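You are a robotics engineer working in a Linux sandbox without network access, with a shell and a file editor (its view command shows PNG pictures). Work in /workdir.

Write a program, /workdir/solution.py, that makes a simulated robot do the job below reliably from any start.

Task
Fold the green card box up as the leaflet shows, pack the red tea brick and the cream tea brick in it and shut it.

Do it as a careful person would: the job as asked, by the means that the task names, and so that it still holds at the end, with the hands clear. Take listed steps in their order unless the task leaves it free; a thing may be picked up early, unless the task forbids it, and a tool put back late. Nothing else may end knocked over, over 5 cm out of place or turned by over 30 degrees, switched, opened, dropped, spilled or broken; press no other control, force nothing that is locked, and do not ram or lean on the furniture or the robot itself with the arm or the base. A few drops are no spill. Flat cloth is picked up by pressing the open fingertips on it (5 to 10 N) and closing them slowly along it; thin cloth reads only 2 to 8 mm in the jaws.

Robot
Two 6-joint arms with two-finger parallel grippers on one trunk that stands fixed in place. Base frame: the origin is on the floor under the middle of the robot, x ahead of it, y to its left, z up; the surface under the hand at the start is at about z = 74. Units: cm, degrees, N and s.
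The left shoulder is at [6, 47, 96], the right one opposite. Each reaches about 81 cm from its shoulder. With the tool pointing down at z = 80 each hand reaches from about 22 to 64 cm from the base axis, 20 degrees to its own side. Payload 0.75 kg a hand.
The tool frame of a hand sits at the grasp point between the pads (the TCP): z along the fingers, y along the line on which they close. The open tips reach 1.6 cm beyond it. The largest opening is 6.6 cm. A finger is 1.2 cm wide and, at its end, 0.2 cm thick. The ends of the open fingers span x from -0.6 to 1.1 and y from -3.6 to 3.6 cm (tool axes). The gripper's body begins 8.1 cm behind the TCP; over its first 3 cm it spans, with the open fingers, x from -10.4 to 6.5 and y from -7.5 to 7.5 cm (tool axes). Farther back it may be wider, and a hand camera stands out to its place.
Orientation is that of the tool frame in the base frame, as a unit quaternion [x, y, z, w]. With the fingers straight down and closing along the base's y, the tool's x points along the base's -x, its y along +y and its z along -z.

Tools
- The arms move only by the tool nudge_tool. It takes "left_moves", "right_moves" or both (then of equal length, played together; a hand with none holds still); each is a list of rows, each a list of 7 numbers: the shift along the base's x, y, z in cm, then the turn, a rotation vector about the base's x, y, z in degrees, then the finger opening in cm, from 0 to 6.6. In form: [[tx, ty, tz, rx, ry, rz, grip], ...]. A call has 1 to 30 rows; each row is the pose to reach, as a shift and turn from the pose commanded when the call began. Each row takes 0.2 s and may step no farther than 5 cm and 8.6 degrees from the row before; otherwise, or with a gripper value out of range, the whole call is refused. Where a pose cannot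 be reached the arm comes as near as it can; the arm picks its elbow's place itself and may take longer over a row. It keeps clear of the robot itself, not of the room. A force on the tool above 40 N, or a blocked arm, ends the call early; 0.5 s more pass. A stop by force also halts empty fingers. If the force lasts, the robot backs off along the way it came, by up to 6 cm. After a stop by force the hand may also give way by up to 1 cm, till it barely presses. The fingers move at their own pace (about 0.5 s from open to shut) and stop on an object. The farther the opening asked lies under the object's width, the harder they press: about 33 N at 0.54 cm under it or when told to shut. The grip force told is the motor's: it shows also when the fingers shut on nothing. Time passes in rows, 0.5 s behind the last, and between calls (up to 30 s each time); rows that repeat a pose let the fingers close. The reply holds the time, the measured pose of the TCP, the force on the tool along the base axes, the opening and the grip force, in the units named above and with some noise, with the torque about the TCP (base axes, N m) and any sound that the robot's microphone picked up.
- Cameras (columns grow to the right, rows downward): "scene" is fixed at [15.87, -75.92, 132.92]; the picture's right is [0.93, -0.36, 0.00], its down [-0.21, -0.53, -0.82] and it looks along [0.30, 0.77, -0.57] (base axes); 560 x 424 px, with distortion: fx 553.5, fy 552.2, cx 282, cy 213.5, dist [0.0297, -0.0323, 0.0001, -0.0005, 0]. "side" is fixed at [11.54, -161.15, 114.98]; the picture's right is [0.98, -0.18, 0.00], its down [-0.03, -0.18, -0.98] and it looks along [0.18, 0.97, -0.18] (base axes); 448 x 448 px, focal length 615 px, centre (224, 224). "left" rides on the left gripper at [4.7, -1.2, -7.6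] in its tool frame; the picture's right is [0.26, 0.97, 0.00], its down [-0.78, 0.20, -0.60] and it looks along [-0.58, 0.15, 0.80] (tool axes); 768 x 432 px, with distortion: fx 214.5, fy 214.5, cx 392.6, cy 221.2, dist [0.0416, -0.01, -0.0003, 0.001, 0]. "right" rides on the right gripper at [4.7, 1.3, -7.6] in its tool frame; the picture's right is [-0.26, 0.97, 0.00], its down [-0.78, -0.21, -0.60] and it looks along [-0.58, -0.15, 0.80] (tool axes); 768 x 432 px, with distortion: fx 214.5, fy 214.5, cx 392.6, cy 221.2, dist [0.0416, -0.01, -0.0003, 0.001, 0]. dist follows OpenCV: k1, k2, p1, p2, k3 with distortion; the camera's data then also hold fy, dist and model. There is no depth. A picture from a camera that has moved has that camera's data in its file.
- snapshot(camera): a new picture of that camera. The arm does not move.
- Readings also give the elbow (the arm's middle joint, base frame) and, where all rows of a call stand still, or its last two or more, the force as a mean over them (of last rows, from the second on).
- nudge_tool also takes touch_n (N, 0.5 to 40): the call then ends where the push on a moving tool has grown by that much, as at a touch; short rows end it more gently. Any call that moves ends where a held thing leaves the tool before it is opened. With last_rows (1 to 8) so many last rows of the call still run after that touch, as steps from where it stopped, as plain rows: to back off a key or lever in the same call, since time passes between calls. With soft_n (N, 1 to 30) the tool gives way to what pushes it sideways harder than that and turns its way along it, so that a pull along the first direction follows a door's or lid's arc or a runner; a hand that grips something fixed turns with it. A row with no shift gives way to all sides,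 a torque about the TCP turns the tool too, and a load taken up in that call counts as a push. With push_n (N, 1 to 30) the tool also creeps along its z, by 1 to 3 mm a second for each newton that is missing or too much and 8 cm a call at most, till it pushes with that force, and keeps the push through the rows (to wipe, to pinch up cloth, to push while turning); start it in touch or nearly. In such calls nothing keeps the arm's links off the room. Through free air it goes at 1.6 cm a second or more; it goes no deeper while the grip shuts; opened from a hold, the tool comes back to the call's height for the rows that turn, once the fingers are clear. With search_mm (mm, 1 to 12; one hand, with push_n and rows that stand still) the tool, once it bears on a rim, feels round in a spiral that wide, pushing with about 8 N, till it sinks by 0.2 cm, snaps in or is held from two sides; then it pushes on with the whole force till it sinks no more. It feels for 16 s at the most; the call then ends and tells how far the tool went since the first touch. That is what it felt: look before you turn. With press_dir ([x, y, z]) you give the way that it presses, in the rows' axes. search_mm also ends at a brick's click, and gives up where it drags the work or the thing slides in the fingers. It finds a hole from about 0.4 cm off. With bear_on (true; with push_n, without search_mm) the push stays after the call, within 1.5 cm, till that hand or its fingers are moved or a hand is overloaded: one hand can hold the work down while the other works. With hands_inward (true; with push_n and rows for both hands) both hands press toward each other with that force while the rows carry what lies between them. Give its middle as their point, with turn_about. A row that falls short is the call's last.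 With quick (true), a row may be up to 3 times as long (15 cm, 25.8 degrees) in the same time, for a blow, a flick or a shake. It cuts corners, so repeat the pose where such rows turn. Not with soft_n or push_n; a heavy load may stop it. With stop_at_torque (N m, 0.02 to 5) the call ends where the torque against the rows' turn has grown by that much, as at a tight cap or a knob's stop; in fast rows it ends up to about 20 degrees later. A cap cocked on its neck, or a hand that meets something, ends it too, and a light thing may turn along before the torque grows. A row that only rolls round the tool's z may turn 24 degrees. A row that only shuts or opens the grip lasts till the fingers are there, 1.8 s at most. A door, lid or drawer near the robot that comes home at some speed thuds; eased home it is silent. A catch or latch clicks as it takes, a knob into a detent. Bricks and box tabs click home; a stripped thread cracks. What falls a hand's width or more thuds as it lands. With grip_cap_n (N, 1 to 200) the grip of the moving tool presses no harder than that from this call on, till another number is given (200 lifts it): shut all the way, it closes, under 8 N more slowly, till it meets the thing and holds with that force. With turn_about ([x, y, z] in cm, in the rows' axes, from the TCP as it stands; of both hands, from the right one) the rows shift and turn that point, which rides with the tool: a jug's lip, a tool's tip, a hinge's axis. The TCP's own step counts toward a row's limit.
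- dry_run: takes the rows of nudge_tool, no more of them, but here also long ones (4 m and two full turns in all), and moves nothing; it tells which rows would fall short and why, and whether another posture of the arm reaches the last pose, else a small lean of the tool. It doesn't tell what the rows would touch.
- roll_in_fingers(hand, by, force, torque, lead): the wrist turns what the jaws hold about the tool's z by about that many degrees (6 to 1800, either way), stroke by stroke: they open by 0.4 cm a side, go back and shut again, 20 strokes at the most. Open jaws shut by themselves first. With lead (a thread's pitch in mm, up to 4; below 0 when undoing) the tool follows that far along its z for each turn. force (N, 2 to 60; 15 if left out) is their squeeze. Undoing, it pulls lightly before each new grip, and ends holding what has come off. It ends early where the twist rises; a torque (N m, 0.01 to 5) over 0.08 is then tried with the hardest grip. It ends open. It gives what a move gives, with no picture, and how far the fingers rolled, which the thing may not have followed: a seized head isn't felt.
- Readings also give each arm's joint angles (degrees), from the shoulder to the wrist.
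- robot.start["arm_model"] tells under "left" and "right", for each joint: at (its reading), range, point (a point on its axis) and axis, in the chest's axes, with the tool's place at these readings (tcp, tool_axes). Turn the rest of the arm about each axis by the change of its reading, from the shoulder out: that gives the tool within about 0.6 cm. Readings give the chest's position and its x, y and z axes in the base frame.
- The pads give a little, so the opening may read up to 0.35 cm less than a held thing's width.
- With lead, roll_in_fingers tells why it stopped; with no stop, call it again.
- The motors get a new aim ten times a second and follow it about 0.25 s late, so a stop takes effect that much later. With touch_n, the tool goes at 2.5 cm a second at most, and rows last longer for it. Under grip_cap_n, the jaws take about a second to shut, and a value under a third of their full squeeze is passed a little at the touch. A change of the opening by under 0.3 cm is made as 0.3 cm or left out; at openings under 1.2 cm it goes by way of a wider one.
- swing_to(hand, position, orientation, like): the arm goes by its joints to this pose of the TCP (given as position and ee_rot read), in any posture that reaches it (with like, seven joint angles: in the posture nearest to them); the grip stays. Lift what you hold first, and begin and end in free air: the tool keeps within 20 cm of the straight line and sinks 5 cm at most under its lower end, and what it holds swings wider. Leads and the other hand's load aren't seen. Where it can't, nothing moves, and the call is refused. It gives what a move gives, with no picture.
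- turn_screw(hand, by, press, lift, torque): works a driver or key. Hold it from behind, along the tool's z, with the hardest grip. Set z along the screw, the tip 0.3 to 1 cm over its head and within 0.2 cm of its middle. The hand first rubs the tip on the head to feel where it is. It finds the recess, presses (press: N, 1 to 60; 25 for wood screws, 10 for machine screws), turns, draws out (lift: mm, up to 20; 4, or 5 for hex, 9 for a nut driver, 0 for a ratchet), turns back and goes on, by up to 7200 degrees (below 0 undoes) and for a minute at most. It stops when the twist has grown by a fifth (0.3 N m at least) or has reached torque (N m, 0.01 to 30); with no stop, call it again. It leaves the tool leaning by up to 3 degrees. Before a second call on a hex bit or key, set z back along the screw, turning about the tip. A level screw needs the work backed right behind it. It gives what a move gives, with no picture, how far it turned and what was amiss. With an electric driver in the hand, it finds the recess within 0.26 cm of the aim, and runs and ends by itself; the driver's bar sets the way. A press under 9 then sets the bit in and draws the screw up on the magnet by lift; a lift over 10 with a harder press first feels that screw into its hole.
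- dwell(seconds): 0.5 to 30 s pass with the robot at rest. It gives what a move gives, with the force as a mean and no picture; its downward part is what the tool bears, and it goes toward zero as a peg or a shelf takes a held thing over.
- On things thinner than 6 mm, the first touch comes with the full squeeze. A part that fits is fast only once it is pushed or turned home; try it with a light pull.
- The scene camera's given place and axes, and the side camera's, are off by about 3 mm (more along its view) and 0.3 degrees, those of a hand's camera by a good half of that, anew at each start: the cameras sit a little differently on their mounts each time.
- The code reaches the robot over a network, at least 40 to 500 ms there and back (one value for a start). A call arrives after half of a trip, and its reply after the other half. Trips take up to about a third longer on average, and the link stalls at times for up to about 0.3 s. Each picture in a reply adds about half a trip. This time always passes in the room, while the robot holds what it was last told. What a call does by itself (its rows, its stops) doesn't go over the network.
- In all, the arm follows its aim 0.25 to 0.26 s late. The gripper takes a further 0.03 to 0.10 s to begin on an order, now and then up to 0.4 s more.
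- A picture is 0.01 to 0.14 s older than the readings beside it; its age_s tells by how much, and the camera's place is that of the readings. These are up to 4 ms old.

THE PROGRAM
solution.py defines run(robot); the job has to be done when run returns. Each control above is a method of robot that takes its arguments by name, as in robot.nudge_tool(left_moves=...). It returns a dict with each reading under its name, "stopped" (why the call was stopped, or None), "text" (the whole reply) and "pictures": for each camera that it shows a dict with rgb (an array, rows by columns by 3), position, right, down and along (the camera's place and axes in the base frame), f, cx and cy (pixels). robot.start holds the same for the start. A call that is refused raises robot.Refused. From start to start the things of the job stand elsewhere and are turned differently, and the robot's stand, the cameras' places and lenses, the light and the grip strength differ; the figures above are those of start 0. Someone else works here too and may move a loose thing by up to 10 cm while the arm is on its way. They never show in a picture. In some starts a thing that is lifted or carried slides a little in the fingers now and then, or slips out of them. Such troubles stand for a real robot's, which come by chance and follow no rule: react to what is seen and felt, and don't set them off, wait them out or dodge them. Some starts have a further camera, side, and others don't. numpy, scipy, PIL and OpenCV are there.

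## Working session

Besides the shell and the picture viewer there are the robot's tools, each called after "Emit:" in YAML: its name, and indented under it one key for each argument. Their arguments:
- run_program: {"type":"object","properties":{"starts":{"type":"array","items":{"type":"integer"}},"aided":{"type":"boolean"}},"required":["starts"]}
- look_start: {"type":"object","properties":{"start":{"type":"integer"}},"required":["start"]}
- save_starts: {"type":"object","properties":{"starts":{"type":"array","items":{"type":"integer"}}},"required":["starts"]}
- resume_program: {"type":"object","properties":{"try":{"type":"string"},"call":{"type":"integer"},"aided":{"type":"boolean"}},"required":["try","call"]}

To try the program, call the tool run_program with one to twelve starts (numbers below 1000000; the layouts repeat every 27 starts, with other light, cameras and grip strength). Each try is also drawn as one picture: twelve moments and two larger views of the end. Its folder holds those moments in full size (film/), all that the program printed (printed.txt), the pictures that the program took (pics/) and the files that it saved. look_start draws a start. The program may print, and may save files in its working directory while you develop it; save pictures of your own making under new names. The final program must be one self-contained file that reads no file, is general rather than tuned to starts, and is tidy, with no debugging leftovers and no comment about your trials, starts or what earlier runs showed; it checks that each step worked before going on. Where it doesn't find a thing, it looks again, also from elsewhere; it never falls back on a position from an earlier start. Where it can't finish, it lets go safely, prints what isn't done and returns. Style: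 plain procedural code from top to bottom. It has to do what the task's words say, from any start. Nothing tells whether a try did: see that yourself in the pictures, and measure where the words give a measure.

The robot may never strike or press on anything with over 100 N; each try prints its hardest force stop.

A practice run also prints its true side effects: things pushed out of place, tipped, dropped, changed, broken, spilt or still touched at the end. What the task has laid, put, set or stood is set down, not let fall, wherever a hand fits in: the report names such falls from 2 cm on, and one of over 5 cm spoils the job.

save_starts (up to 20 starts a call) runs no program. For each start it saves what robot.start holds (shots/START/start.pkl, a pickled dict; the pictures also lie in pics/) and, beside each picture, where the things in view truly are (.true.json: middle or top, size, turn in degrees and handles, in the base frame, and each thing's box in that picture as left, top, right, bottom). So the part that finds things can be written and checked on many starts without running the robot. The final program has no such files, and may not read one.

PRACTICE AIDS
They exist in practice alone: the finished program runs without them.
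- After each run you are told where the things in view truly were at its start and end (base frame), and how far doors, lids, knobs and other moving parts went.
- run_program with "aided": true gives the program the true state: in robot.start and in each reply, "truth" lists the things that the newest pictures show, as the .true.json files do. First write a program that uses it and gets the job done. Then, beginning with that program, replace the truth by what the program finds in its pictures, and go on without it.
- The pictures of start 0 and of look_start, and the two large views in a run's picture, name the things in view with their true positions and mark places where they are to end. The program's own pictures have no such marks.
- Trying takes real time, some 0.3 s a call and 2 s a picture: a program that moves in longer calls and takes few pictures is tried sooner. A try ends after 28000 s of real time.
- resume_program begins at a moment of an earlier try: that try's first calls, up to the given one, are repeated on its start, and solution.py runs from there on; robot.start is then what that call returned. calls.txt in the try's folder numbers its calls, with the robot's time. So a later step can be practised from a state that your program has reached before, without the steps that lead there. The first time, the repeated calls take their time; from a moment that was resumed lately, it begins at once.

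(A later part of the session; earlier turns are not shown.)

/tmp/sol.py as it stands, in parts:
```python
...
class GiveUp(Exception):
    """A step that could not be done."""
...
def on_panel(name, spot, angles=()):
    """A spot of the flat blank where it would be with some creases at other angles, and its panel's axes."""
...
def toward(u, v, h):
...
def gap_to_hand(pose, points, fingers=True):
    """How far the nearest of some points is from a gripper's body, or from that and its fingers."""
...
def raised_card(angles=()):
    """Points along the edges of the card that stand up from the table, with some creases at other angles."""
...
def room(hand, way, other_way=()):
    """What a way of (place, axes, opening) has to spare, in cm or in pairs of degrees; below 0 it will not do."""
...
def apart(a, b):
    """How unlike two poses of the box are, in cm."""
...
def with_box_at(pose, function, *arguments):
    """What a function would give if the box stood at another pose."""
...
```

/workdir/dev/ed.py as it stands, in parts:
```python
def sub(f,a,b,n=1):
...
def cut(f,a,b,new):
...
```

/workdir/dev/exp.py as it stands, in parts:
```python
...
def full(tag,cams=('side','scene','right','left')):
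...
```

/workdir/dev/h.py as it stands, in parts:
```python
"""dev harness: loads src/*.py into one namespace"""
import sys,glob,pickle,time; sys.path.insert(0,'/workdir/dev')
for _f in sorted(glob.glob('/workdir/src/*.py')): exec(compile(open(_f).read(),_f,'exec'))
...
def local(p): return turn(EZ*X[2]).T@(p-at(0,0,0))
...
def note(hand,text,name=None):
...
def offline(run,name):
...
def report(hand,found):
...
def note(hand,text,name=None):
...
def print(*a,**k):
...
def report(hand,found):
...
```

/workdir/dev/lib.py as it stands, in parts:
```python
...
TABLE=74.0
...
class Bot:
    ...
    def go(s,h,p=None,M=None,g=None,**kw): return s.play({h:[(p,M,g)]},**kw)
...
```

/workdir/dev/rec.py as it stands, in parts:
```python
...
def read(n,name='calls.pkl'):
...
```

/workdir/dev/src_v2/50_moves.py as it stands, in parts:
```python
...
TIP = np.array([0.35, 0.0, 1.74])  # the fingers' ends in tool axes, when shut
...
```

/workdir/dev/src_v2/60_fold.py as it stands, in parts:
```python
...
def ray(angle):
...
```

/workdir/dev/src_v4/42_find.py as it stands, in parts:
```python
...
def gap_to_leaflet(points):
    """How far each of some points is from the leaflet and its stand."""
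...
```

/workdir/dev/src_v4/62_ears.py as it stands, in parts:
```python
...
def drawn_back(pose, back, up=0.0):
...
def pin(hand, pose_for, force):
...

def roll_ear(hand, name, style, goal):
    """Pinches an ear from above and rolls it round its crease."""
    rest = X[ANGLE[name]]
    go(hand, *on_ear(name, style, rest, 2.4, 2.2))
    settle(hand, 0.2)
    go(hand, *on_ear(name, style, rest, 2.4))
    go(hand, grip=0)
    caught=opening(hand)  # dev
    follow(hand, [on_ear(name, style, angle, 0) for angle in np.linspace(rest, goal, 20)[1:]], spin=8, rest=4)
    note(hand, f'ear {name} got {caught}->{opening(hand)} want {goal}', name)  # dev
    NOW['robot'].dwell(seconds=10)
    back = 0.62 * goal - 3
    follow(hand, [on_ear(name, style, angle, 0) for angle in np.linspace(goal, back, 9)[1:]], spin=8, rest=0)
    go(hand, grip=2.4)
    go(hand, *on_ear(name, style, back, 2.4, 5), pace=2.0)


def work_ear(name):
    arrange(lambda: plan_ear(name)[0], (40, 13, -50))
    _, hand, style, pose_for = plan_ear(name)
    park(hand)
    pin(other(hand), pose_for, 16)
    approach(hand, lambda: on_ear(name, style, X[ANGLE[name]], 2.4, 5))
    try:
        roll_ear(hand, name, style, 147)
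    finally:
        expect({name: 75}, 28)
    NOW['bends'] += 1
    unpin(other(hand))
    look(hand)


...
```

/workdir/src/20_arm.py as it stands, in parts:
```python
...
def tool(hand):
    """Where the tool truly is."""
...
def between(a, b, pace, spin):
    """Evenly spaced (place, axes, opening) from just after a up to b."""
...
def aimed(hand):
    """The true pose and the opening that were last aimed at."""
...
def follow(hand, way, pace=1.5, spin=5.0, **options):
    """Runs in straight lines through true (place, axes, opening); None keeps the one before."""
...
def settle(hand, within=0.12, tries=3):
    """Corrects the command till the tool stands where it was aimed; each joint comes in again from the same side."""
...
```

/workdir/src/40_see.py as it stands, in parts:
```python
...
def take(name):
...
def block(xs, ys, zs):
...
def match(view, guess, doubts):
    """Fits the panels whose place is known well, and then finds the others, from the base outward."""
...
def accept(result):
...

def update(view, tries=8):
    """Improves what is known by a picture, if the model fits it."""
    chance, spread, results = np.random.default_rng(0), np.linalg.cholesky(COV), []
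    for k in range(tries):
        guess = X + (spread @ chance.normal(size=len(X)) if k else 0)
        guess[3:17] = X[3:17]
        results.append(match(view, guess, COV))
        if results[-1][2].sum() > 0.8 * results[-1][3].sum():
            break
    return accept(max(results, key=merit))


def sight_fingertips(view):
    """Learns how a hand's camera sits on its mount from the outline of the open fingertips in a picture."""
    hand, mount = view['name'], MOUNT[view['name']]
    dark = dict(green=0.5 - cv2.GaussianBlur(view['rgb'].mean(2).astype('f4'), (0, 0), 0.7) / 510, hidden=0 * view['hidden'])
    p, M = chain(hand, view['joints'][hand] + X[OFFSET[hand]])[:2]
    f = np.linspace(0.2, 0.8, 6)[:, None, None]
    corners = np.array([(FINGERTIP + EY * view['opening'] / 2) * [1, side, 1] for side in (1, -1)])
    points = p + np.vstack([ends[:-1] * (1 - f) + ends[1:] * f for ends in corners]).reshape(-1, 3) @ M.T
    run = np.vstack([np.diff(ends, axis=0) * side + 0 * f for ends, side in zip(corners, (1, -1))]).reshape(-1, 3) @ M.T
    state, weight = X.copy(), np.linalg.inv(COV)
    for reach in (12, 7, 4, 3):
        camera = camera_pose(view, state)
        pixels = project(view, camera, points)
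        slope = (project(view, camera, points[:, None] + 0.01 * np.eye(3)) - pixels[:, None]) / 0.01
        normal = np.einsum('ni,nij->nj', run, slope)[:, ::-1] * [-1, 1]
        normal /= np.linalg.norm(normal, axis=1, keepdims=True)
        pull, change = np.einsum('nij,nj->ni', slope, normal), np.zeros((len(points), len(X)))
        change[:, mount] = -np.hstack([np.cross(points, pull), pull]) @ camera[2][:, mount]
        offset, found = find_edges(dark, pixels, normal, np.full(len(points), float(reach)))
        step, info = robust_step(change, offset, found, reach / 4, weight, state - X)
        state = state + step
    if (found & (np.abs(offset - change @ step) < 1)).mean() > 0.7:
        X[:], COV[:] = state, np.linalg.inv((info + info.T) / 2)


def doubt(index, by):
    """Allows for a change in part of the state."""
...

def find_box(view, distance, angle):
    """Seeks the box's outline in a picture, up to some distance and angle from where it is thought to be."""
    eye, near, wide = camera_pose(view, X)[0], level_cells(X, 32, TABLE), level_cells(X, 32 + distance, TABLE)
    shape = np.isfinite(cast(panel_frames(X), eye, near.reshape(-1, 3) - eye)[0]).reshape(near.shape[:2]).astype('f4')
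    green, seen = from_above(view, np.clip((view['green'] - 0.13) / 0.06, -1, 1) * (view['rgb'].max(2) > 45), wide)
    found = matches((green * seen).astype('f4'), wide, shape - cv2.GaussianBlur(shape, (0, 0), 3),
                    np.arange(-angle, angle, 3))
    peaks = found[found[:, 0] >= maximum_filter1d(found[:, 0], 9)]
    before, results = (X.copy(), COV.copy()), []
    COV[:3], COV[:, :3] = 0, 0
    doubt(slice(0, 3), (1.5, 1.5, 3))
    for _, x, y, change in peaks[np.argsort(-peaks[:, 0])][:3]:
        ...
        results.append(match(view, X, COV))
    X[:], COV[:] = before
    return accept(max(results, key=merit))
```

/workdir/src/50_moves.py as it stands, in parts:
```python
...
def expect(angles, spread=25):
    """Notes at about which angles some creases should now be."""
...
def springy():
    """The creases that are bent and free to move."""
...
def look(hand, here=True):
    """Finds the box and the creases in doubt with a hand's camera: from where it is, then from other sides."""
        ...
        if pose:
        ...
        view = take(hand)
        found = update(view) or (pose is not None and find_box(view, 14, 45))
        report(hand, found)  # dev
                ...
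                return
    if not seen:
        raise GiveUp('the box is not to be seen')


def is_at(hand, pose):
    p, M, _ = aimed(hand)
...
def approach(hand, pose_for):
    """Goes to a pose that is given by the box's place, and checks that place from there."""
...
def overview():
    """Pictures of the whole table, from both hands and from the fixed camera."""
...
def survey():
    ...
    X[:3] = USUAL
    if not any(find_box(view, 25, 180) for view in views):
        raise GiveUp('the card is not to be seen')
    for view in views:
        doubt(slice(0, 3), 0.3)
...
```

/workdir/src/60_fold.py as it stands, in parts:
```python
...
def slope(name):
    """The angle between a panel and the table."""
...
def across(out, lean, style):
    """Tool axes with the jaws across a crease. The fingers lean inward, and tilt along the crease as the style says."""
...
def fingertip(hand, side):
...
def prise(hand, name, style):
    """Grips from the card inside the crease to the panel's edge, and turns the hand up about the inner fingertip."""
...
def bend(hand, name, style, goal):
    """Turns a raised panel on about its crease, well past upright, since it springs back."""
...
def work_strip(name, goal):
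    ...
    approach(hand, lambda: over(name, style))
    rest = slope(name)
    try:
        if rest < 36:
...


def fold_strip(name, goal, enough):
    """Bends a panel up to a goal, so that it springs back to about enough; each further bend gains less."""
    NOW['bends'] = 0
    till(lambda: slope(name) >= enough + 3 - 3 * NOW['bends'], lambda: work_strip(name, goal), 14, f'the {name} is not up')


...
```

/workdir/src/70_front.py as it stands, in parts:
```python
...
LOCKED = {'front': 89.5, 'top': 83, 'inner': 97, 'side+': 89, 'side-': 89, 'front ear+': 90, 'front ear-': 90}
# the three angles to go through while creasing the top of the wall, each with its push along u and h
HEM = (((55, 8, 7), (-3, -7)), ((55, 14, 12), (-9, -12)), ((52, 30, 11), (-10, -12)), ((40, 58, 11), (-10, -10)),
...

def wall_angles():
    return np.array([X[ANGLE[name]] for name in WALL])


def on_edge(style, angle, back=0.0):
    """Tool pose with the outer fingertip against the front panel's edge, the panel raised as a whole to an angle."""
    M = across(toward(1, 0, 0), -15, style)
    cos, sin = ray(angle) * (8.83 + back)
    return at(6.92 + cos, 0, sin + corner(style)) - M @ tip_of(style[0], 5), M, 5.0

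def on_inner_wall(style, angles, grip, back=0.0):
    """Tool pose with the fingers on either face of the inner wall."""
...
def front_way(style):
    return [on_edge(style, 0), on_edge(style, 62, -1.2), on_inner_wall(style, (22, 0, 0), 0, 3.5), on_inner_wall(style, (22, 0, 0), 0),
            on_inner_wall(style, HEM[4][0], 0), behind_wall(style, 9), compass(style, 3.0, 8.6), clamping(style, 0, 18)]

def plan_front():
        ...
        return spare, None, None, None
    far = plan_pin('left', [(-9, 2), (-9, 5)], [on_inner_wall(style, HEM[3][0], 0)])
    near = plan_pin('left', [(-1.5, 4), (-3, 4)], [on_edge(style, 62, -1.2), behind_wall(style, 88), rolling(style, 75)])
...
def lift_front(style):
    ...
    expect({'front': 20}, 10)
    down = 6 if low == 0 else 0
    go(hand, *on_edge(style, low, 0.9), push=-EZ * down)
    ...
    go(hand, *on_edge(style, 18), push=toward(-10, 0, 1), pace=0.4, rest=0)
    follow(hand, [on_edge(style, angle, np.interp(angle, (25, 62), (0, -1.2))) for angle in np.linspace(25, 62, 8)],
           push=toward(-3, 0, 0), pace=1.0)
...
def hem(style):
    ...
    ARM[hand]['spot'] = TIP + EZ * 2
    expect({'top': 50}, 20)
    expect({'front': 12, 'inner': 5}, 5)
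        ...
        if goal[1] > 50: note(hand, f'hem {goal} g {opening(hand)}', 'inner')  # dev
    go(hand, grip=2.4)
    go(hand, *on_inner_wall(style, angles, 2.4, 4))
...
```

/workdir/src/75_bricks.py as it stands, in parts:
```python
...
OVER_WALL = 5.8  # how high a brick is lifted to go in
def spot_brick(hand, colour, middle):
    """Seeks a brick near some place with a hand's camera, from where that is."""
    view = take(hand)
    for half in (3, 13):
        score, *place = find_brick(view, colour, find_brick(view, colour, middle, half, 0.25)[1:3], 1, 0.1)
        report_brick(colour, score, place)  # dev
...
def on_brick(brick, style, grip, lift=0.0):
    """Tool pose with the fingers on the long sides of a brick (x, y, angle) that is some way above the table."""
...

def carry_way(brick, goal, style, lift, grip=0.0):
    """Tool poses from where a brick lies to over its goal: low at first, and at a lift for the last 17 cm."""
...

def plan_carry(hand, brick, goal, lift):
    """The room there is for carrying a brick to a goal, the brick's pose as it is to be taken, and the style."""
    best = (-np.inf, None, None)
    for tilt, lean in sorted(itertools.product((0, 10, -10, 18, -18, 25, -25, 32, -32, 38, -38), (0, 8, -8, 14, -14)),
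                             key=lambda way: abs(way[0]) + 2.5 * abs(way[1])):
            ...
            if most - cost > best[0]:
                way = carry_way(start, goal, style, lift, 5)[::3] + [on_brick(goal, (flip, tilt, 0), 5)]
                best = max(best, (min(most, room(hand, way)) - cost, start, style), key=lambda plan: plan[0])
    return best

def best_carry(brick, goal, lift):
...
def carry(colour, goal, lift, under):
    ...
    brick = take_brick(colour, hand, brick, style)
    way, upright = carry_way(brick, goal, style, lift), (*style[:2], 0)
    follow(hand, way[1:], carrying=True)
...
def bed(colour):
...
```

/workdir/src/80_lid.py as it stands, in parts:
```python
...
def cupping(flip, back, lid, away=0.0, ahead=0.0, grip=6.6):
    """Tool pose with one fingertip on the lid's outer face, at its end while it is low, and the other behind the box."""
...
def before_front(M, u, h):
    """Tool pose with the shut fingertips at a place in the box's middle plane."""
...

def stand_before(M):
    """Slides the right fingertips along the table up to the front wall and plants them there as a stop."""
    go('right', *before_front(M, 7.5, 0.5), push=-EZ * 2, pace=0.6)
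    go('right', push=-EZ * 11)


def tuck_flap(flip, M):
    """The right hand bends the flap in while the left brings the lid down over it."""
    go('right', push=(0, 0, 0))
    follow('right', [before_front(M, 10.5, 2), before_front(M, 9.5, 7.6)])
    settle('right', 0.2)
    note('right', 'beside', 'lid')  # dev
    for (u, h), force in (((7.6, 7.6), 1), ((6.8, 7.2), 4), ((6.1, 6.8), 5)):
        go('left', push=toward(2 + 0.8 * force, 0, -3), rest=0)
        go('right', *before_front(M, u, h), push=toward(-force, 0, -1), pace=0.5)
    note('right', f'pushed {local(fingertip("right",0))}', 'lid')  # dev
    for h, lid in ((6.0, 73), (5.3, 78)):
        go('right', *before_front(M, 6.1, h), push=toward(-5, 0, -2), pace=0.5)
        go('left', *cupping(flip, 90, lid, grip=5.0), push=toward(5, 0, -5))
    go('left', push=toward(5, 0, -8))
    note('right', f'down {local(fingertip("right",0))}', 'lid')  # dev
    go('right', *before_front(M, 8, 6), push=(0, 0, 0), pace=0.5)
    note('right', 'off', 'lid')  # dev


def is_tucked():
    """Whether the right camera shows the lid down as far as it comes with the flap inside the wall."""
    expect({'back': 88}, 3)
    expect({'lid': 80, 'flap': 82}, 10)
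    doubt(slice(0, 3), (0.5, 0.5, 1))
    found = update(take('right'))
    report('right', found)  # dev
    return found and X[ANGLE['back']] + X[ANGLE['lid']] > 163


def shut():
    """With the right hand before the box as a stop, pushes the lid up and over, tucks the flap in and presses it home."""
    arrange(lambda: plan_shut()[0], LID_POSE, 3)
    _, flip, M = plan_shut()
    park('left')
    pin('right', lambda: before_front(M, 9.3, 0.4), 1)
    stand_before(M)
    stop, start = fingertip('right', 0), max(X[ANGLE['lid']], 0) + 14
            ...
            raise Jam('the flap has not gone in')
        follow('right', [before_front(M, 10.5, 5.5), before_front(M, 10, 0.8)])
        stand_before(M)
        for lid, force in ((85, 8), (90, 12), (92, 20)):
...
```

```bash
cd /workdir; cp -r src dev/src_v5; cat > /tmp/e3.py <<'E'
import sys; sys.path.insert(0,'/workdir/dev')
from ed import *
f='70_front.py'
cut(f,"# the three angles to go","def wall_angles",'''# the three angles to go through while creasing the top of the wall, each with the push along the front wall
HEM = (((55, 8, 7), 8), ((57, 12, 10), 15), ((58, 16, 12), 15), ((59, 20, 12), 15), ((59, 25, 12), 15), ((57, 32, 11), 15),
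       ((51, 43, 11), 15), ((40, 60, 11), 14), ((6, 106, 10), 8), ((8, 60, 5), 0))


''')
sub(f,"HEM[4][0]","HEM[-2][0]"); sub(f,"HEM[3][0]","HEM[-3][0]")
sub(f,"M = across(toward(1, 0, 0), -15, style)\n    cos, sin = ray(angle) * (8.83","M = across(toward(1, 0, 0), -21, style)\n    cos, sin = ray(angle) * (8.83")
cut(f,"    down = 6 if low","    follow(hand, [on_edge(style, angle, np.interp",'''    down = 1 if low == 0 else 0
    go(hand, *on_edge(style, low, 0.9), push=-EZ * 4 * down)
    go(hand, *on_edge(style, low), push=toward(-13, 0, -4 * down))
    go(hand, push=toward(-13, 0, -down))
    for rise in (1, 2.5, 4.5, 7):
        go(hand, *on_edge(style, low + rise), push=toward(-11, 0, 0.5), rest=0)
    go(hand, *on_edge(style, 18), push=toward(-10, 0, 1), pace=0.4, rest=0)
''')
cut(f,"    expect({'top': 50}, 20)","    go(hand, grip=2.4)",'''    expect({'front': 40, 'top': 20}, 15)
    holding_back, worst = 0, 0
    for goal, force in HEM:
        cos, sin = ray(goal[0] + 7)
        outward = toward(sin, 0, -cos)
        follow(hand, [on_inner_wall(style, step, 0) for step in np.linspace(angles, goal, 6)[1:]],
               push=toward(-cos, 0, -sin) * force + outward * holding_back * force / 15, spin=6)
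        angles, ahead = goal, (aimed(hand)[0] - tool(hand)[0]) @ outward
        holding_back, worst = np.clip(holding_back + 3 * (ahead - np.clip(ahead, -0.6, 0.2)), -3, 7), max(worst, ahead)
        note(hand, f'hem {goal} ahead {ahead:.2f} hold {holding_back:.1f}', 'inner' if goal[1] in (20, 32, 60, 106) else None)  # dev
    expect({'inner': 4}, 5)
    if worst < 2.5:
        expect({'top': 54}, 12)
        expect({'front': 12}, 5)
''')
f='60_fold.py'
cut(f,"    rest = slope(name)\n    try:","def fold_strip",'''    NOW['tries'] += 1
    low = slope(name) < (37, 46)[NOW['tries'] % 3 > 0]
    try:
        if low:
            prise(hand, name, style)
        else:
            NOW['bends'] += 1
            bend(hand, name, style, goal)
    finally:
        expect({name: slope(name) + 22 if low else 0.55 * goal})
        doubt(slice(0, 3), 0.9)
    look(hand)
    for _ in range(0 if slope(name) < 46 else 3):
        before = X[:3].copy(), slope(name)
        expect({name: slope(name)}, 20)
        look(hand, False)
        if apart(X[:3], before[0]) < 0.8 and abs(slope(name) - before[1]) < 5:
            break


''')
sub(f,"    NOW['bends'] = 0\n","    NOW.update(tries=0, bends=0)\n")
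f='62_ears.py'
sub(f,"def work_ear(name):\n",'''def has_sunk(side):
    """Whether a side stands too low while it can still be bent on, with both its ears straight."""
    return X[ANGLE[side]] < 72 and max(X[ANGLE[name]] for name in NAMES if PANELS[name][0] == side) < 15


def work_ear(name):
    if has_sunk(PANELS[name][0]):
        fold_strip(PANELS[name][0], 150, 78)
        NOW['bends'] = 0
''')
sub(f,"    try:\n        roll_ear","    if has_sunk(PANELS[name][0]):\n        raise Jam('the side has sprung back')\n    try:\n        roll_ear")
f='40_see.py'
cut(f,"def update(view","def sight_fingertips",'''def update(view, distance=0, angle=0):
    """Improves what is known by a picture, if the model fits it; if it fits badly, the box is also sought further off."""
    chance, spread, results = np.random.default_rng(0), np.linalg.cholesky(COV), []
    for k in range(8):
        guess = X + (spread @ chance.normal(size=len(X)) if k else 0)
        guess[3:17] = X[3:17]
        results.append(match(view, guess, COV))
        if results[-1][2].sum() > 0.8 * results[-1][3].sum():
            return accept(max(results, key=merit))
    return accept(max(results + (seek_box(view, distance, angle) if distance else []), key=merit))


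''')
sub('42_find.py' if 'def find_box' in open('/workdir/src/42_find.py').read() else f,"def find_box(view","def seek_box(view")
sub(f,"Seeks the box's outline in a picture, up to some distance and angle from where it is thought to be.","Fits of the box to a picture where its outline is found, up to some distance and angle from where it should be.")
sub(f,"    X[:], COV[:] = before\n    return accept(max(results, key=merit))",'''    X[:], COV[:] = before
    return results


def find_box(views):
    """Seeks the box all over the table."""
    if not any(accept(max(seek_box(view, 25, 180), key=merit)) for view in views):
        raise GiveUp('the box is not to be seen')''')
f='50_moves.py'
sub(f,"found = update(view) or (pose is not None and find_box(view, 14, 45))","found = update(view, *((14, 45) if pose else (4, 9)))")
sub(f,"        view = take(hand)\n        found = update(view, *","        found = update(take(hand), *")
sub(f,"""    if not seen:
        raise GiveUp('the box is not to be seen')
""","""    if not seen:
        expect({name: X[ANGLE[name]] for name in springy()}, 10)
        find_box(overview())
        report(hand, True)  # dev
""")
sub(f,"""    if not any(find_box(view, 25, 180) for view in views):
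        raise GiveUp('the card is not to be seen')
""","    find_box(views)\n")
sub(f,"""            view = take(hand)
            found = update(view) or find_box(view, 14, 45)
""","""            found = update(take(hand), 14, 45)
""")
f='75_bricks.py'
cut(f,"def carry_way","def plan_carry",'''def carry_path(brick, goal):
    """Places and angles for a brick on its way to a goal, round the lid if that stands up in between."""
    card, f = raised_card(), np.linspace(0, 1, 11)[:, None]
    high = card[card[:, 2] > TABLE + 5.5]
    vias = np.vstack([(brick + goal)[:2] / 2, np.array(block(range(24, 66, 3), range(-30, 45, 3), [0]))[:, :2]])
    legs = np.stack([np.linspace(brick[:2], vias, 6), np.linspace(vias, goal[:2], 6)]).reshape(12, -1, 2)
    clear = (np.linalg.norm(legs[:, :, None] - high[::3, :2], axis=3) - np.minimum(high[::3, 2] - TABLE, 12)).min(2, initial=9)
    clear = np.minimum(clear, gap_to_leaflet(np.c_[legs.reshape(-1, 2), np.full(12 * len(vias), TABLE + 12)]).reshape(12, -1) - 9)
    lengths = np.linalg.norm(vias - brick[:2], axis=1), np.linalg.norm(vias - goal[:2], axis=1)
    k = np.argmin(sum(lengths) + 30 * np.maximum(min(clear[0, 0], clear[-1, 0], 0) - clear.min(0), 0))
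    stops = [0, (lengths[0][k] + 1e-6) / (lengths[0][k] + lengths[1][k] + 2e-6), 1]
    return np.hstack([np.interp(f, stops, [brick[0], vias[k, 0], goal[0]]), np.interp(f, stops, [brick[1], vias[k, 1], goal[1]])])


def carry_way(path, angles, style, lift, grip=0.0):
    """Tool poses from where a brick lies to over its goal: low at first, and at a lift for the last 17 cm."""
    heights = np.interp(np.linalg.norm(path - path[-1], axis=1), (18, 23), (lift, min(lift, 2.2)))
    return [on_brick([*path[0], angles[0]], style, grip)] + [
        on_brick([*place, angle], (*style[:2], lean), grip, height)
        for place, angle, lean, height in zip(path, np.linspace(*angles, len(path)), np.linspace(style[2], 0, len(path)), heights)]


''')
sub(f,'"""Places and angles for a brick on its way','"""Places for a brick on its way')
sub(f,"    best = (-np.inf, None, None)\n","    best, path, card = (-np.inf, None, None), carry_path(brick, goal), raised_card()\n    card = card[card[:, 2] > TABLE + 5.5]\n")
cut(f,"                way = carry_way(start","    return best",'''                way = carry_way(path, (start[2], goal[2]), style, lift, 5) + [on_brick(goal, (flip, tilt, 0), 5)]
                most = min(most, room(hand, way[::3]), *(gap_to_hand(pose, card) - 0.5 for pose in way))
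                best = max(best, (most - cost, start, style), key=lambda plan: plan[0])
''')
sub(f,"carry_way(brick, goal, style, lift), (*style","carry_way(carry_path(brick, goal), (brick[2], goal[2]), style, lift), (*style")
f='80_lid.py'
cut(f,"def stand_before","def is_tucked",'''def stand_before(M):
    """Brings the right fingertips up to the front wall and plants them there as a stop."""
    follow('right', [before_front(M, 9.6, 1.3), before_front(M, 7.6, 1.3)], pace=1.0)
    settle('right', 0.2)
    ARM['right']['spot'] = TIP
    go('right', *before_front(M, 7.6, 0.4), push=-EZ * 11)


def flap_height():
    """How high the edge of the flap hangs over the front wall, as the right camera shows it."""
    expect({'back': 89}, 2)
    expect({'lid': 66}, 10)
    expect({'flap': 60}, 5.5)
    doubt(slice(0, 3), (0.7, 0.7, 1.5))
    found = update(take('right'))
    report('right', found)  # dev
    return on_panel('flap', (-27, 0))[0][2] - TABLE if found else 6.5


def tuck_flap(flip, M):
    """The right hand bends the flap in while the left brings the lid down over it."""
    go('right', push=(0, 0, 0))
    follow('right', [before_front(M, 10.5, 2), before_front(M, 9.5, 7.6)])
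    settle('right', 0.2)
    lid, edge = 68, flap_height()
    for _ in range(3):
        if abs(edge - 6.5) > 0.5:
            lid += np.clip(4 * (edge - 6.5), -7, 7)
            go('left', *cupping(flip, 90, lid, grip=5.2))
            edge = flap_height()
    note('right', f'beside {lid:.0f} edge {edge:.1f}', 'lid')  # dev
    edge = np.clip(edge, 5.3, 7.5)
    for u, h, force in ((7.6, edge + 1.0, 1), (6.8, edge + 0.6, 4), (6.1, edge + 0.2, 5)):
        go('left', push=toward(2 + 0.8 * force, 0, -3), rest=0)
        go('right', *before_front(M, u, h), push=toward(-force, 0, -1), pace=0.5)
    note('right', f'pushed {local(fingertip("right",0))}', 'lid')  # dev
    for h, more in ((min(edge - 0.5, 6.0), 5), (5.2, 10)):
        go('right', *before_front(M, 6.1, h), push=toward(-5, 0, -3), pace=0.5)
        go('left', *cupping(flip, 90, lid + more, grip=5.0), push=toward(5, 0, -5))
    go('left', push=toward(5, 0, -8))
    note('right', f'down {local(fingertip("right",0))}', 'lid')  # dev
    go('right', *before_front(M, 8, 6), push=(0, 0, 0), pace=0.5)
    note('right', 'off', 'lid')  # dev


''')
sub(f,"""    pin('right', lambda: before_front(M, 9.3, 0.4), 1)
""","""    approach('right', lambda: drawn_back(before_front(M, 9.6, 1.3), 3, 5))
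""")
sub(f,"        follow('right', [before_front(M, 10.5, 5.5), before_front(M, 10, 0.8)])\n","        go('right', *before_front(M, 10.5, 5.5))\n")
E
python3 /tmp/e3.py; grep -n "find_box\|update(" src/*.py | cut -c1-140; sed -n '/def gap_to_leaflet/,/^$/p' src/42_find.py; cat > /tmp/t2.py <<'E'
import sys; sys.path.insert(0,'/workdir/dev')
import h; from h import *
offline('78_39',771); t0=time.time(); print(X[:3],BRICKS, carry_path(BRICKS['red'],bed('red')).round(0).tolist(),time.time()-t0)
print(best_carry(BRICKS['red'],bed('red'),OVER_WALL),time.time()-t0)
for pose in ((44,5,-58),(40,5,-45),(44,9,-35)): print(with_box_at(pose,lambda:best_carry(BRICKS['red'],bed('red'),OVER_WALL)),time.time()-t0)
offline('78_44',690); print(X[:3],BRICKS,carry_path(BRICKS['cream'],bed('cream')).round(0).tolist())
E
python3 /tmp/t2.py
```

```text
src/20_arm.py:72:    ARM[hand].update(aim=q, slack=np.zeros(6), trim=np.zeros(6), push=np.zeros(3),
src/20_arm.py:116:            arm.update(kept)
src/20_arm.py:188:    NOW.update(robot=robot, reply=start, clicks=0, tucks=0, locked=set(), edge=(0, -np.inf), leaflet=(EX * 999, 0))
src/20_arm.py:191:        ARM[hand].update(shoulder=np.array(start['chest position']) + start['arm_model'][hand]['point'][1], grip=6.6,
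src/40_see.py:225:def update(view, distance=0, angle=0):
src/40_see.py:314:def find_box(views):
src/50_moves.py:93:        found = update(take(hand), *((14, 45) if pose else (4, 9)))
src/50_moves.py:103:        find_box(overview())
src/50_moves.py:166:    find_box(views)
src/50_moves.py:169:        update(view)
src/50_moves.py:175:            found = update(take(hand), 14, 45)
src/60_fold.py:178:    NOW.update(tries=0, bends=0)
src/80_lid.py:129:    found = update(take('right'))
src/80_lid.py:165:    found = update(take('right'))
def gap_to_leaflet(points):
    """How far each of some points is from the leaflet and its stand."""
    foot, azimuth = NOW['leaflet']
    depth, along, height = np.moveaxis((points - foot) @ turn(EZ * azimuth), -1, 0)
    cos, sin = ray(LEAFLET_LEAN)
    return np.max([np.abs(along) - LEAFLET_SIZE[0], depth - LEAFLET_SIZE[1], height - LEAFLET_SIZE[2],
                   height * sin - depth * cos], axis=0)
[ 40.4    7.19 -70.17] {'red': array([ 34.7,  40. , 161. ]), 'cream': array([55.35, 10.6 , 51.  ])} [[35.0, 40.0], [39.0, 37.0], [43.0, 33.0], [48.0, 30.0], [52.0, 27.0], [57.0, 23.0], [59.0, 20.0], [54.0, 18.0], [49.0, 15.0], [44.0, 13.0], [39.0, 10.0]] 0.012584209442138672
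(np.float64(-0.81), array([ 34.7,  40. , -19. ]), (1, 10, -8), 'left') 0.623056173324585
(np.float64(0.2574692642357524), array([ 34.7,  40. , 161. ]), (1, 10, -8), 'left') 1.1290619373321533
(1.5, array([ 34.7,  40. , 161. ]), (1, 0, 0), 'left') 1.3022634983062744
(1.5, array([ 34.7,  40. , 161. ]), (1, 0, 0), 'left') 1.4785065650939941
[ 44.14   5.28 -50.08] {'cream': array([ 45.85, -16.4 ,  38.  ])} [[46.0, -16.0], [46.0, -14.0], [46.0, -12.0], [46.0, -10.0], [46.0, -8.0], [46.0, -6.0], [46.0, -4.0], [46.0, -2.0], [46.0, -0.0], [46.0, 2.0], [46.0, 4.0]]
```

```bash
cd /workdir && ls && cat dev/wrap.py && cat dev/h.py && wc -l src/*.py
```

```text
a.png
b.png
c.png
dev
pics
runs
shots
solution.py
src
start0
v.png
v1.png
import sys; sys.path.insert(0,'/workdir/dev')
import h
def run(robot): h.run(h.Rec(robot))
"""dev harness: loads src/*.py into one namespace"""
import sys,glob,pickle,time; sys.path.insert(0,'/workdir/dev')
for _f in sorted(glob.glob('/workdir/src/*.py')): exec(compile(open(_f).read(),_f,'exec'))
from rec import Rec,read,unpack,pack
import lib
np.set_printoptions(precision=2,suppress=True,linewidth=200)
TN={'front':'front wall','top':'wall top','inner':'inner wall','back':'back wall','lid':'lid','flap':'lid flap'}
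for m,w in (('+','right'),('-','left')): TN.update({'side'+m:w+' side','front ear'+m:w+' front ear','back ear'+m:w+' back ear','wing'+m:w+' lid wing'})
SHORT={n:n.replace('front ear','fe').replace('back ear','be').replace('side','s').replace('wing','w') for n in NAMES}
def true_state(truth,x=None):
    """box state from truth (nan where not listed)"""
    th=lib.tstate(truth); s=np.full(17,np.nan)
    for n,t in TN.items():
        if t in th: s[ANGLE[n]]=th[t]['now']
    P=[(PANELS[n][1],th[TN[n]]['pivot']) for n in ('front','back','side+','side-') if TN[n] in th]
    if '' in th: P.append(((0,0),th['']['centre']))
    if len(P)>=2:
        a=np.array([complex(*p[0]) for p in P]); b=np.array([complex(*p[1][:2]) for p in P])
        r=((b-b.mean())*(a-a.mean()).conj()).sum(); r/=abs(r); c=b.mean()-r*a.mean(); s[:3]=c.real,c.imag,np.degrees(np.angle(r))
    return s,(th['']['tilt'],th['']['centre'][2]) if '' in th else None
def fmt(s): return f"({s[0]:.2f},{s[1]:.2f},{s[2]:.1f}) "+' '.join(f"{SHORT[n]}={s[ANGLE[n]]:.0f}" for n in NAMES[1:] if abs(s[ANGLE[n]])>=1.5)
def peek(tag='',cams=('scene',),use=False):
    s=np.full(17,np.nan); t=None
    for c in cams:
        r=NOW['robot'].snapshot(camera=c); s1,t1=true_state(r['truth']); s=np.where(np.isnan(s),s1,s); t=t or t1
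    print(f"#{NOW['robot'].n} {tag} TRUE",fmt(s),'' if t is None or (t[0]==0 and t[1]<74.25) else f'tilt {t}')
    if use: X[:17]=np.where(np.isnan(s),X[:17],s)
    return s
def local(p): return turn(EZ*X[2]).T@(p-at(0,0,0))
def tell(h,tag=''):
    p,M=tool(h); a=aimed(h); B=turn(EZ*X[2]).T; r=NOW['reply']
    print(f"#{NOW['robot'].n} {tag} {h[0]} tcp {local(p)} miss {B@(p-a[0])} rot {(B@turn_of(M@a[1].T)).round(1)} F {(B@r[h+'_ft_force']).round(0)} g {r[h+'_grip_width']} {r[h+'_finger_force']}",r['stopped'] or '')
def draw(view,state,sc=1):
    im=cv2.resize(np.ascontiguousarray(view['rgb'][:,:,::-1]),None,fx=sc,fy=sc,interpolation=cv2.INTER_CUBIC); m=cv2.resize(view['hidden'],None,fx=sc,fy=sc)
    im[(m>0)&(cv2.erode(m,np.ones((3,3),'u1'))==0)]=(255,128,0)
    _,pix,nor,_=edges_in_view(view,state,np.ones(len(NAMES),bool))
    if len(pix):
        off,found=find_edges(view,pix,nor,np.full(len(pix),3.0))
        for p,ok in zip((pix+0.5)*sc-0.5,found&(abs(off)<1.2)): cv2.circle(im,(int(p[0]*16),int(p[1]*16)),16,(255,0,255) if ok else (0,0,255),-1,cv2.LINE_AA,4)
    return im
import copy
def snap_state(): return copy.deepcopy((X,COV.astype('f8'),ARM,{k:(pack(v) if k=='reply' else v) for k,v in NOW.items() if k not in ('robot','view','views','floor')},BRICKS))
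def set_state(st):
    X[:],COV[:]=st[:2]
    for h in HANDS: ARM[h].clear(); ARM[h].update({'unsure':np.eye(6)*0.2,**copy.deepcopy(st[2][h])})
    NOW.update(copy.deepcopy(st[3])); NOW.setdefault('floor',np.array([[-99.,0]])); NOW.setdefault('locked',set()); BRICKS.clear(); BRICKS.update(copy.deepcopy(st[4]) if st[4:] else {})
def mark(name):
    n=NOW['robot'].n; print(f'== mark {name} call {n}')
    with open('marks.pkl','ab') as f: pickle.dump((name,n,snap_state()),f)
def restore(robot,run,name):
    _,n,st=[m for m in read(run,'marks.pkl') if (m[0]==name if isinstance(name,str) else m[1]<=name)][-1]
    n=n if isinstance(name,str) else name
    set_state(st); NOW['robot']=Rec(robot,n)
_send=send
def ang(name,cam='left'):
    r=NOW['robot'].snapshot(camera=cam); s=true_state(r['truth'])[0]; X[:17]=np.where(np.isnan(s),X[:17],s); return s[ANGLE[name]]
def note(hand,text,name=None):
    if name:
        r=NOW['robot'].snapshot(camera=hand); t=true_state(r['truth'])[0]; text+=" is "+"/".join(f"{t[ANGLE[n]]:.0f}" for n in (('front','top','inner') if name=='inner' else (name,)))
    print(f"#{NOW['robot'].n}",text)
def heard(): return [l for l in NOW['reply']['text'].split('\n') if any(w in l for w in ('sound','click','hear','thud','micro'))]
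def offline(run,name):
    _,n,st=[m for m in read(run,'marks.pkl') if (m[0]==name if isinstance(name,str) else m[1]<=name)][-1]; set_state(st)

# ---- new dev hooks
def send(*a,**k):
    try: _send(*a,**k)
    finally:
        with open('marks.pkl','ab') as f: pickle.dump((NOW['robot'].n,NOW['robot'].n,snap_state()),f)

def report(hand,found):
    tr=NOW['robot'].last.get('truth'); m,n=NOW['fit']; out=f"#{NOW['robot'].n} {hand[0]} {'ok' if found else 'MISS'} {m.sum():.0f}/{n.sum():.0f}"
    if NOW.get('unmet') and found: out+=' unmet '+','.join(SHORT[k] for k in NOW['unmet'])
    if unknown(): out+=' unk '+','.join(SHORT[k] for k in unknown())
    if tr:
        s,t=true_state(tr); d=X[:17]-s; d[2]=wrap(d[2])
        out+=f" d({d[0]:.1f},{d[1]:.1f},{d[2]:.1f}) "+' '.join(f"{SHORT[k]}={s[ANGLE[k]]:.0f}"+(f"[{X[ANGLE[k]]:.0f}]" if abs(d[ANGLE[k]])>2.5 else '') for k in NAMES[1:] if abs(s[ANGLE[k]])>=2 or abs(d[ANGLE[k]])>2.5)
        if t and (t[0]>0 or t[1]>74.25): out+=f' tilt {t}'
    else: out+=' '+fmt(X)
    print(out)
def report_brick(colour,score,place):
    tr=[t for t in NOW['robot'].last.get('truth',[]) if t['name']=='tea brick']; out=f"#{NOW['robot'].n} brick {colour} {score:.2f} {np.array(place).round(1)}"
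    if tr:
        t=min(tr,key=lambda t:np.hypot(t['centre'][0]-place[0],t['centre'][1]-place[1])); out+=f" d({place[0]-t['centre'][0]:.1f},{place[1]-t['centre'][1]:.1f},{(place[2]-t['yaw']+90)%180-90:.0f})"
    print(out)
def note(hand,text,name=None):
    if name and 'truth' in NOW['robot'].start:
        r=NOW['robot'].snapshot(camera=hand); t,tl=true_state(r['truth']); text+=" is "+"/".join(f"{t[ANGLE[n]]:.0f}" for n in {'inner':WALL,'lid':('back','lid','flap')}.get(name,(name,)))
        if tl and tl[0]>2: text+=f' tilt {tl[0]}'
    print(f"#{NOW['robot'].n}",text)
DEV={}
def dev_steps(steps):
    if 'resume' in DEV: restore(NOW['robot'].rb,*DEV['resume'])
    if 'then' in DEV: DEV['then']()
    names=[n for n,_ in steps]; find=lambda w:[k for k,n in enumerate(names) if w in n][0]
    return steps[find(DEV.get('first','find')):find(DEV.get('last','shut'))+1]

# ---- quiet logging: everything goes to log.txt in the try's folder when run on the robot
import builtins,os
_seen={}
def print(*a,**k):
    if 'robot' in NOW and hasattr(NOW['robot'],'rb') and not DEV.get('loud'):
        with open('log.txt','a') as f: builtins.print(*a,file=f,**k)
        if str(a[0]).startswith('Stopped'): builtins.print(*a)
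    else: builtins.print(*a,**k)
def report(hand,found):
    tr=NOW['robot'].last.get('truth'); m,n=NOW['fit']; out=f"#{NOW['robot'].n} {hand[0]} {'' if found else 'MISS '}{m.sum():.0f}/{n.sum():.0f}"
    if NOW.get('unmet') and found: out+=' unmet '+','.join(SHORT[k] for k in NOW['unmet'])
    if unknown(): out+=' unk '+','.join(SHORT[k] for k in unknown())
    s,t=true_state(tr) if tr else (X[:17].copy(),None)
    d=X[:17]-s; d[2]=wrap(d[2])
    if tr and np.abs((d[:3]-_seen.get('d',0))*[1,1,0.3]).max()>0.2: out+=f" d({d[0]:.1f},{d[1]:.1f},{d[2]:.1f})"; _seen['d']=d[:3]
    if apart(X[:3],_seen.get('pose',0))>0.7: out+=f" at({X[0]:.1f},{X[1]:.1f},{X[2]:.0f})"; _seen['pose']=X[:3].copy()
    for k in NAMES[1:]:
        now=np.array([s[ANGLE[k]],X[ANGLE[k]]])
        if not np.isnan(now[0]) and np.abs(now-_seen.get(k,0)).max()>2.5:
            out+=f" {SHORT[k]}={now[0]:.0f}"+(f"[{now[1]:.0f}]" if abs(now[0]-now[1])>2.5 else ''); _seen[k]=now
    if t and (t[0]>1 or t[1]>74.3): out+=f' tilt {t}'
    print(out)
    77 src/10_base.py
   198 src/20_arm.py
   131 src/30_box.py
   317 src/40_see.py
    91 src/42_find.py
    83 src/45_room.py
   179 src/50_moves.py
   184 src/60_fold.py
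   117 src/62_ears.py
   135 src/65_carry.py
   215 src/70_front.py
   236 src/75_bricks.py
   225 src/80_lid.py
    26 src/90_run.py
  2214 total
```

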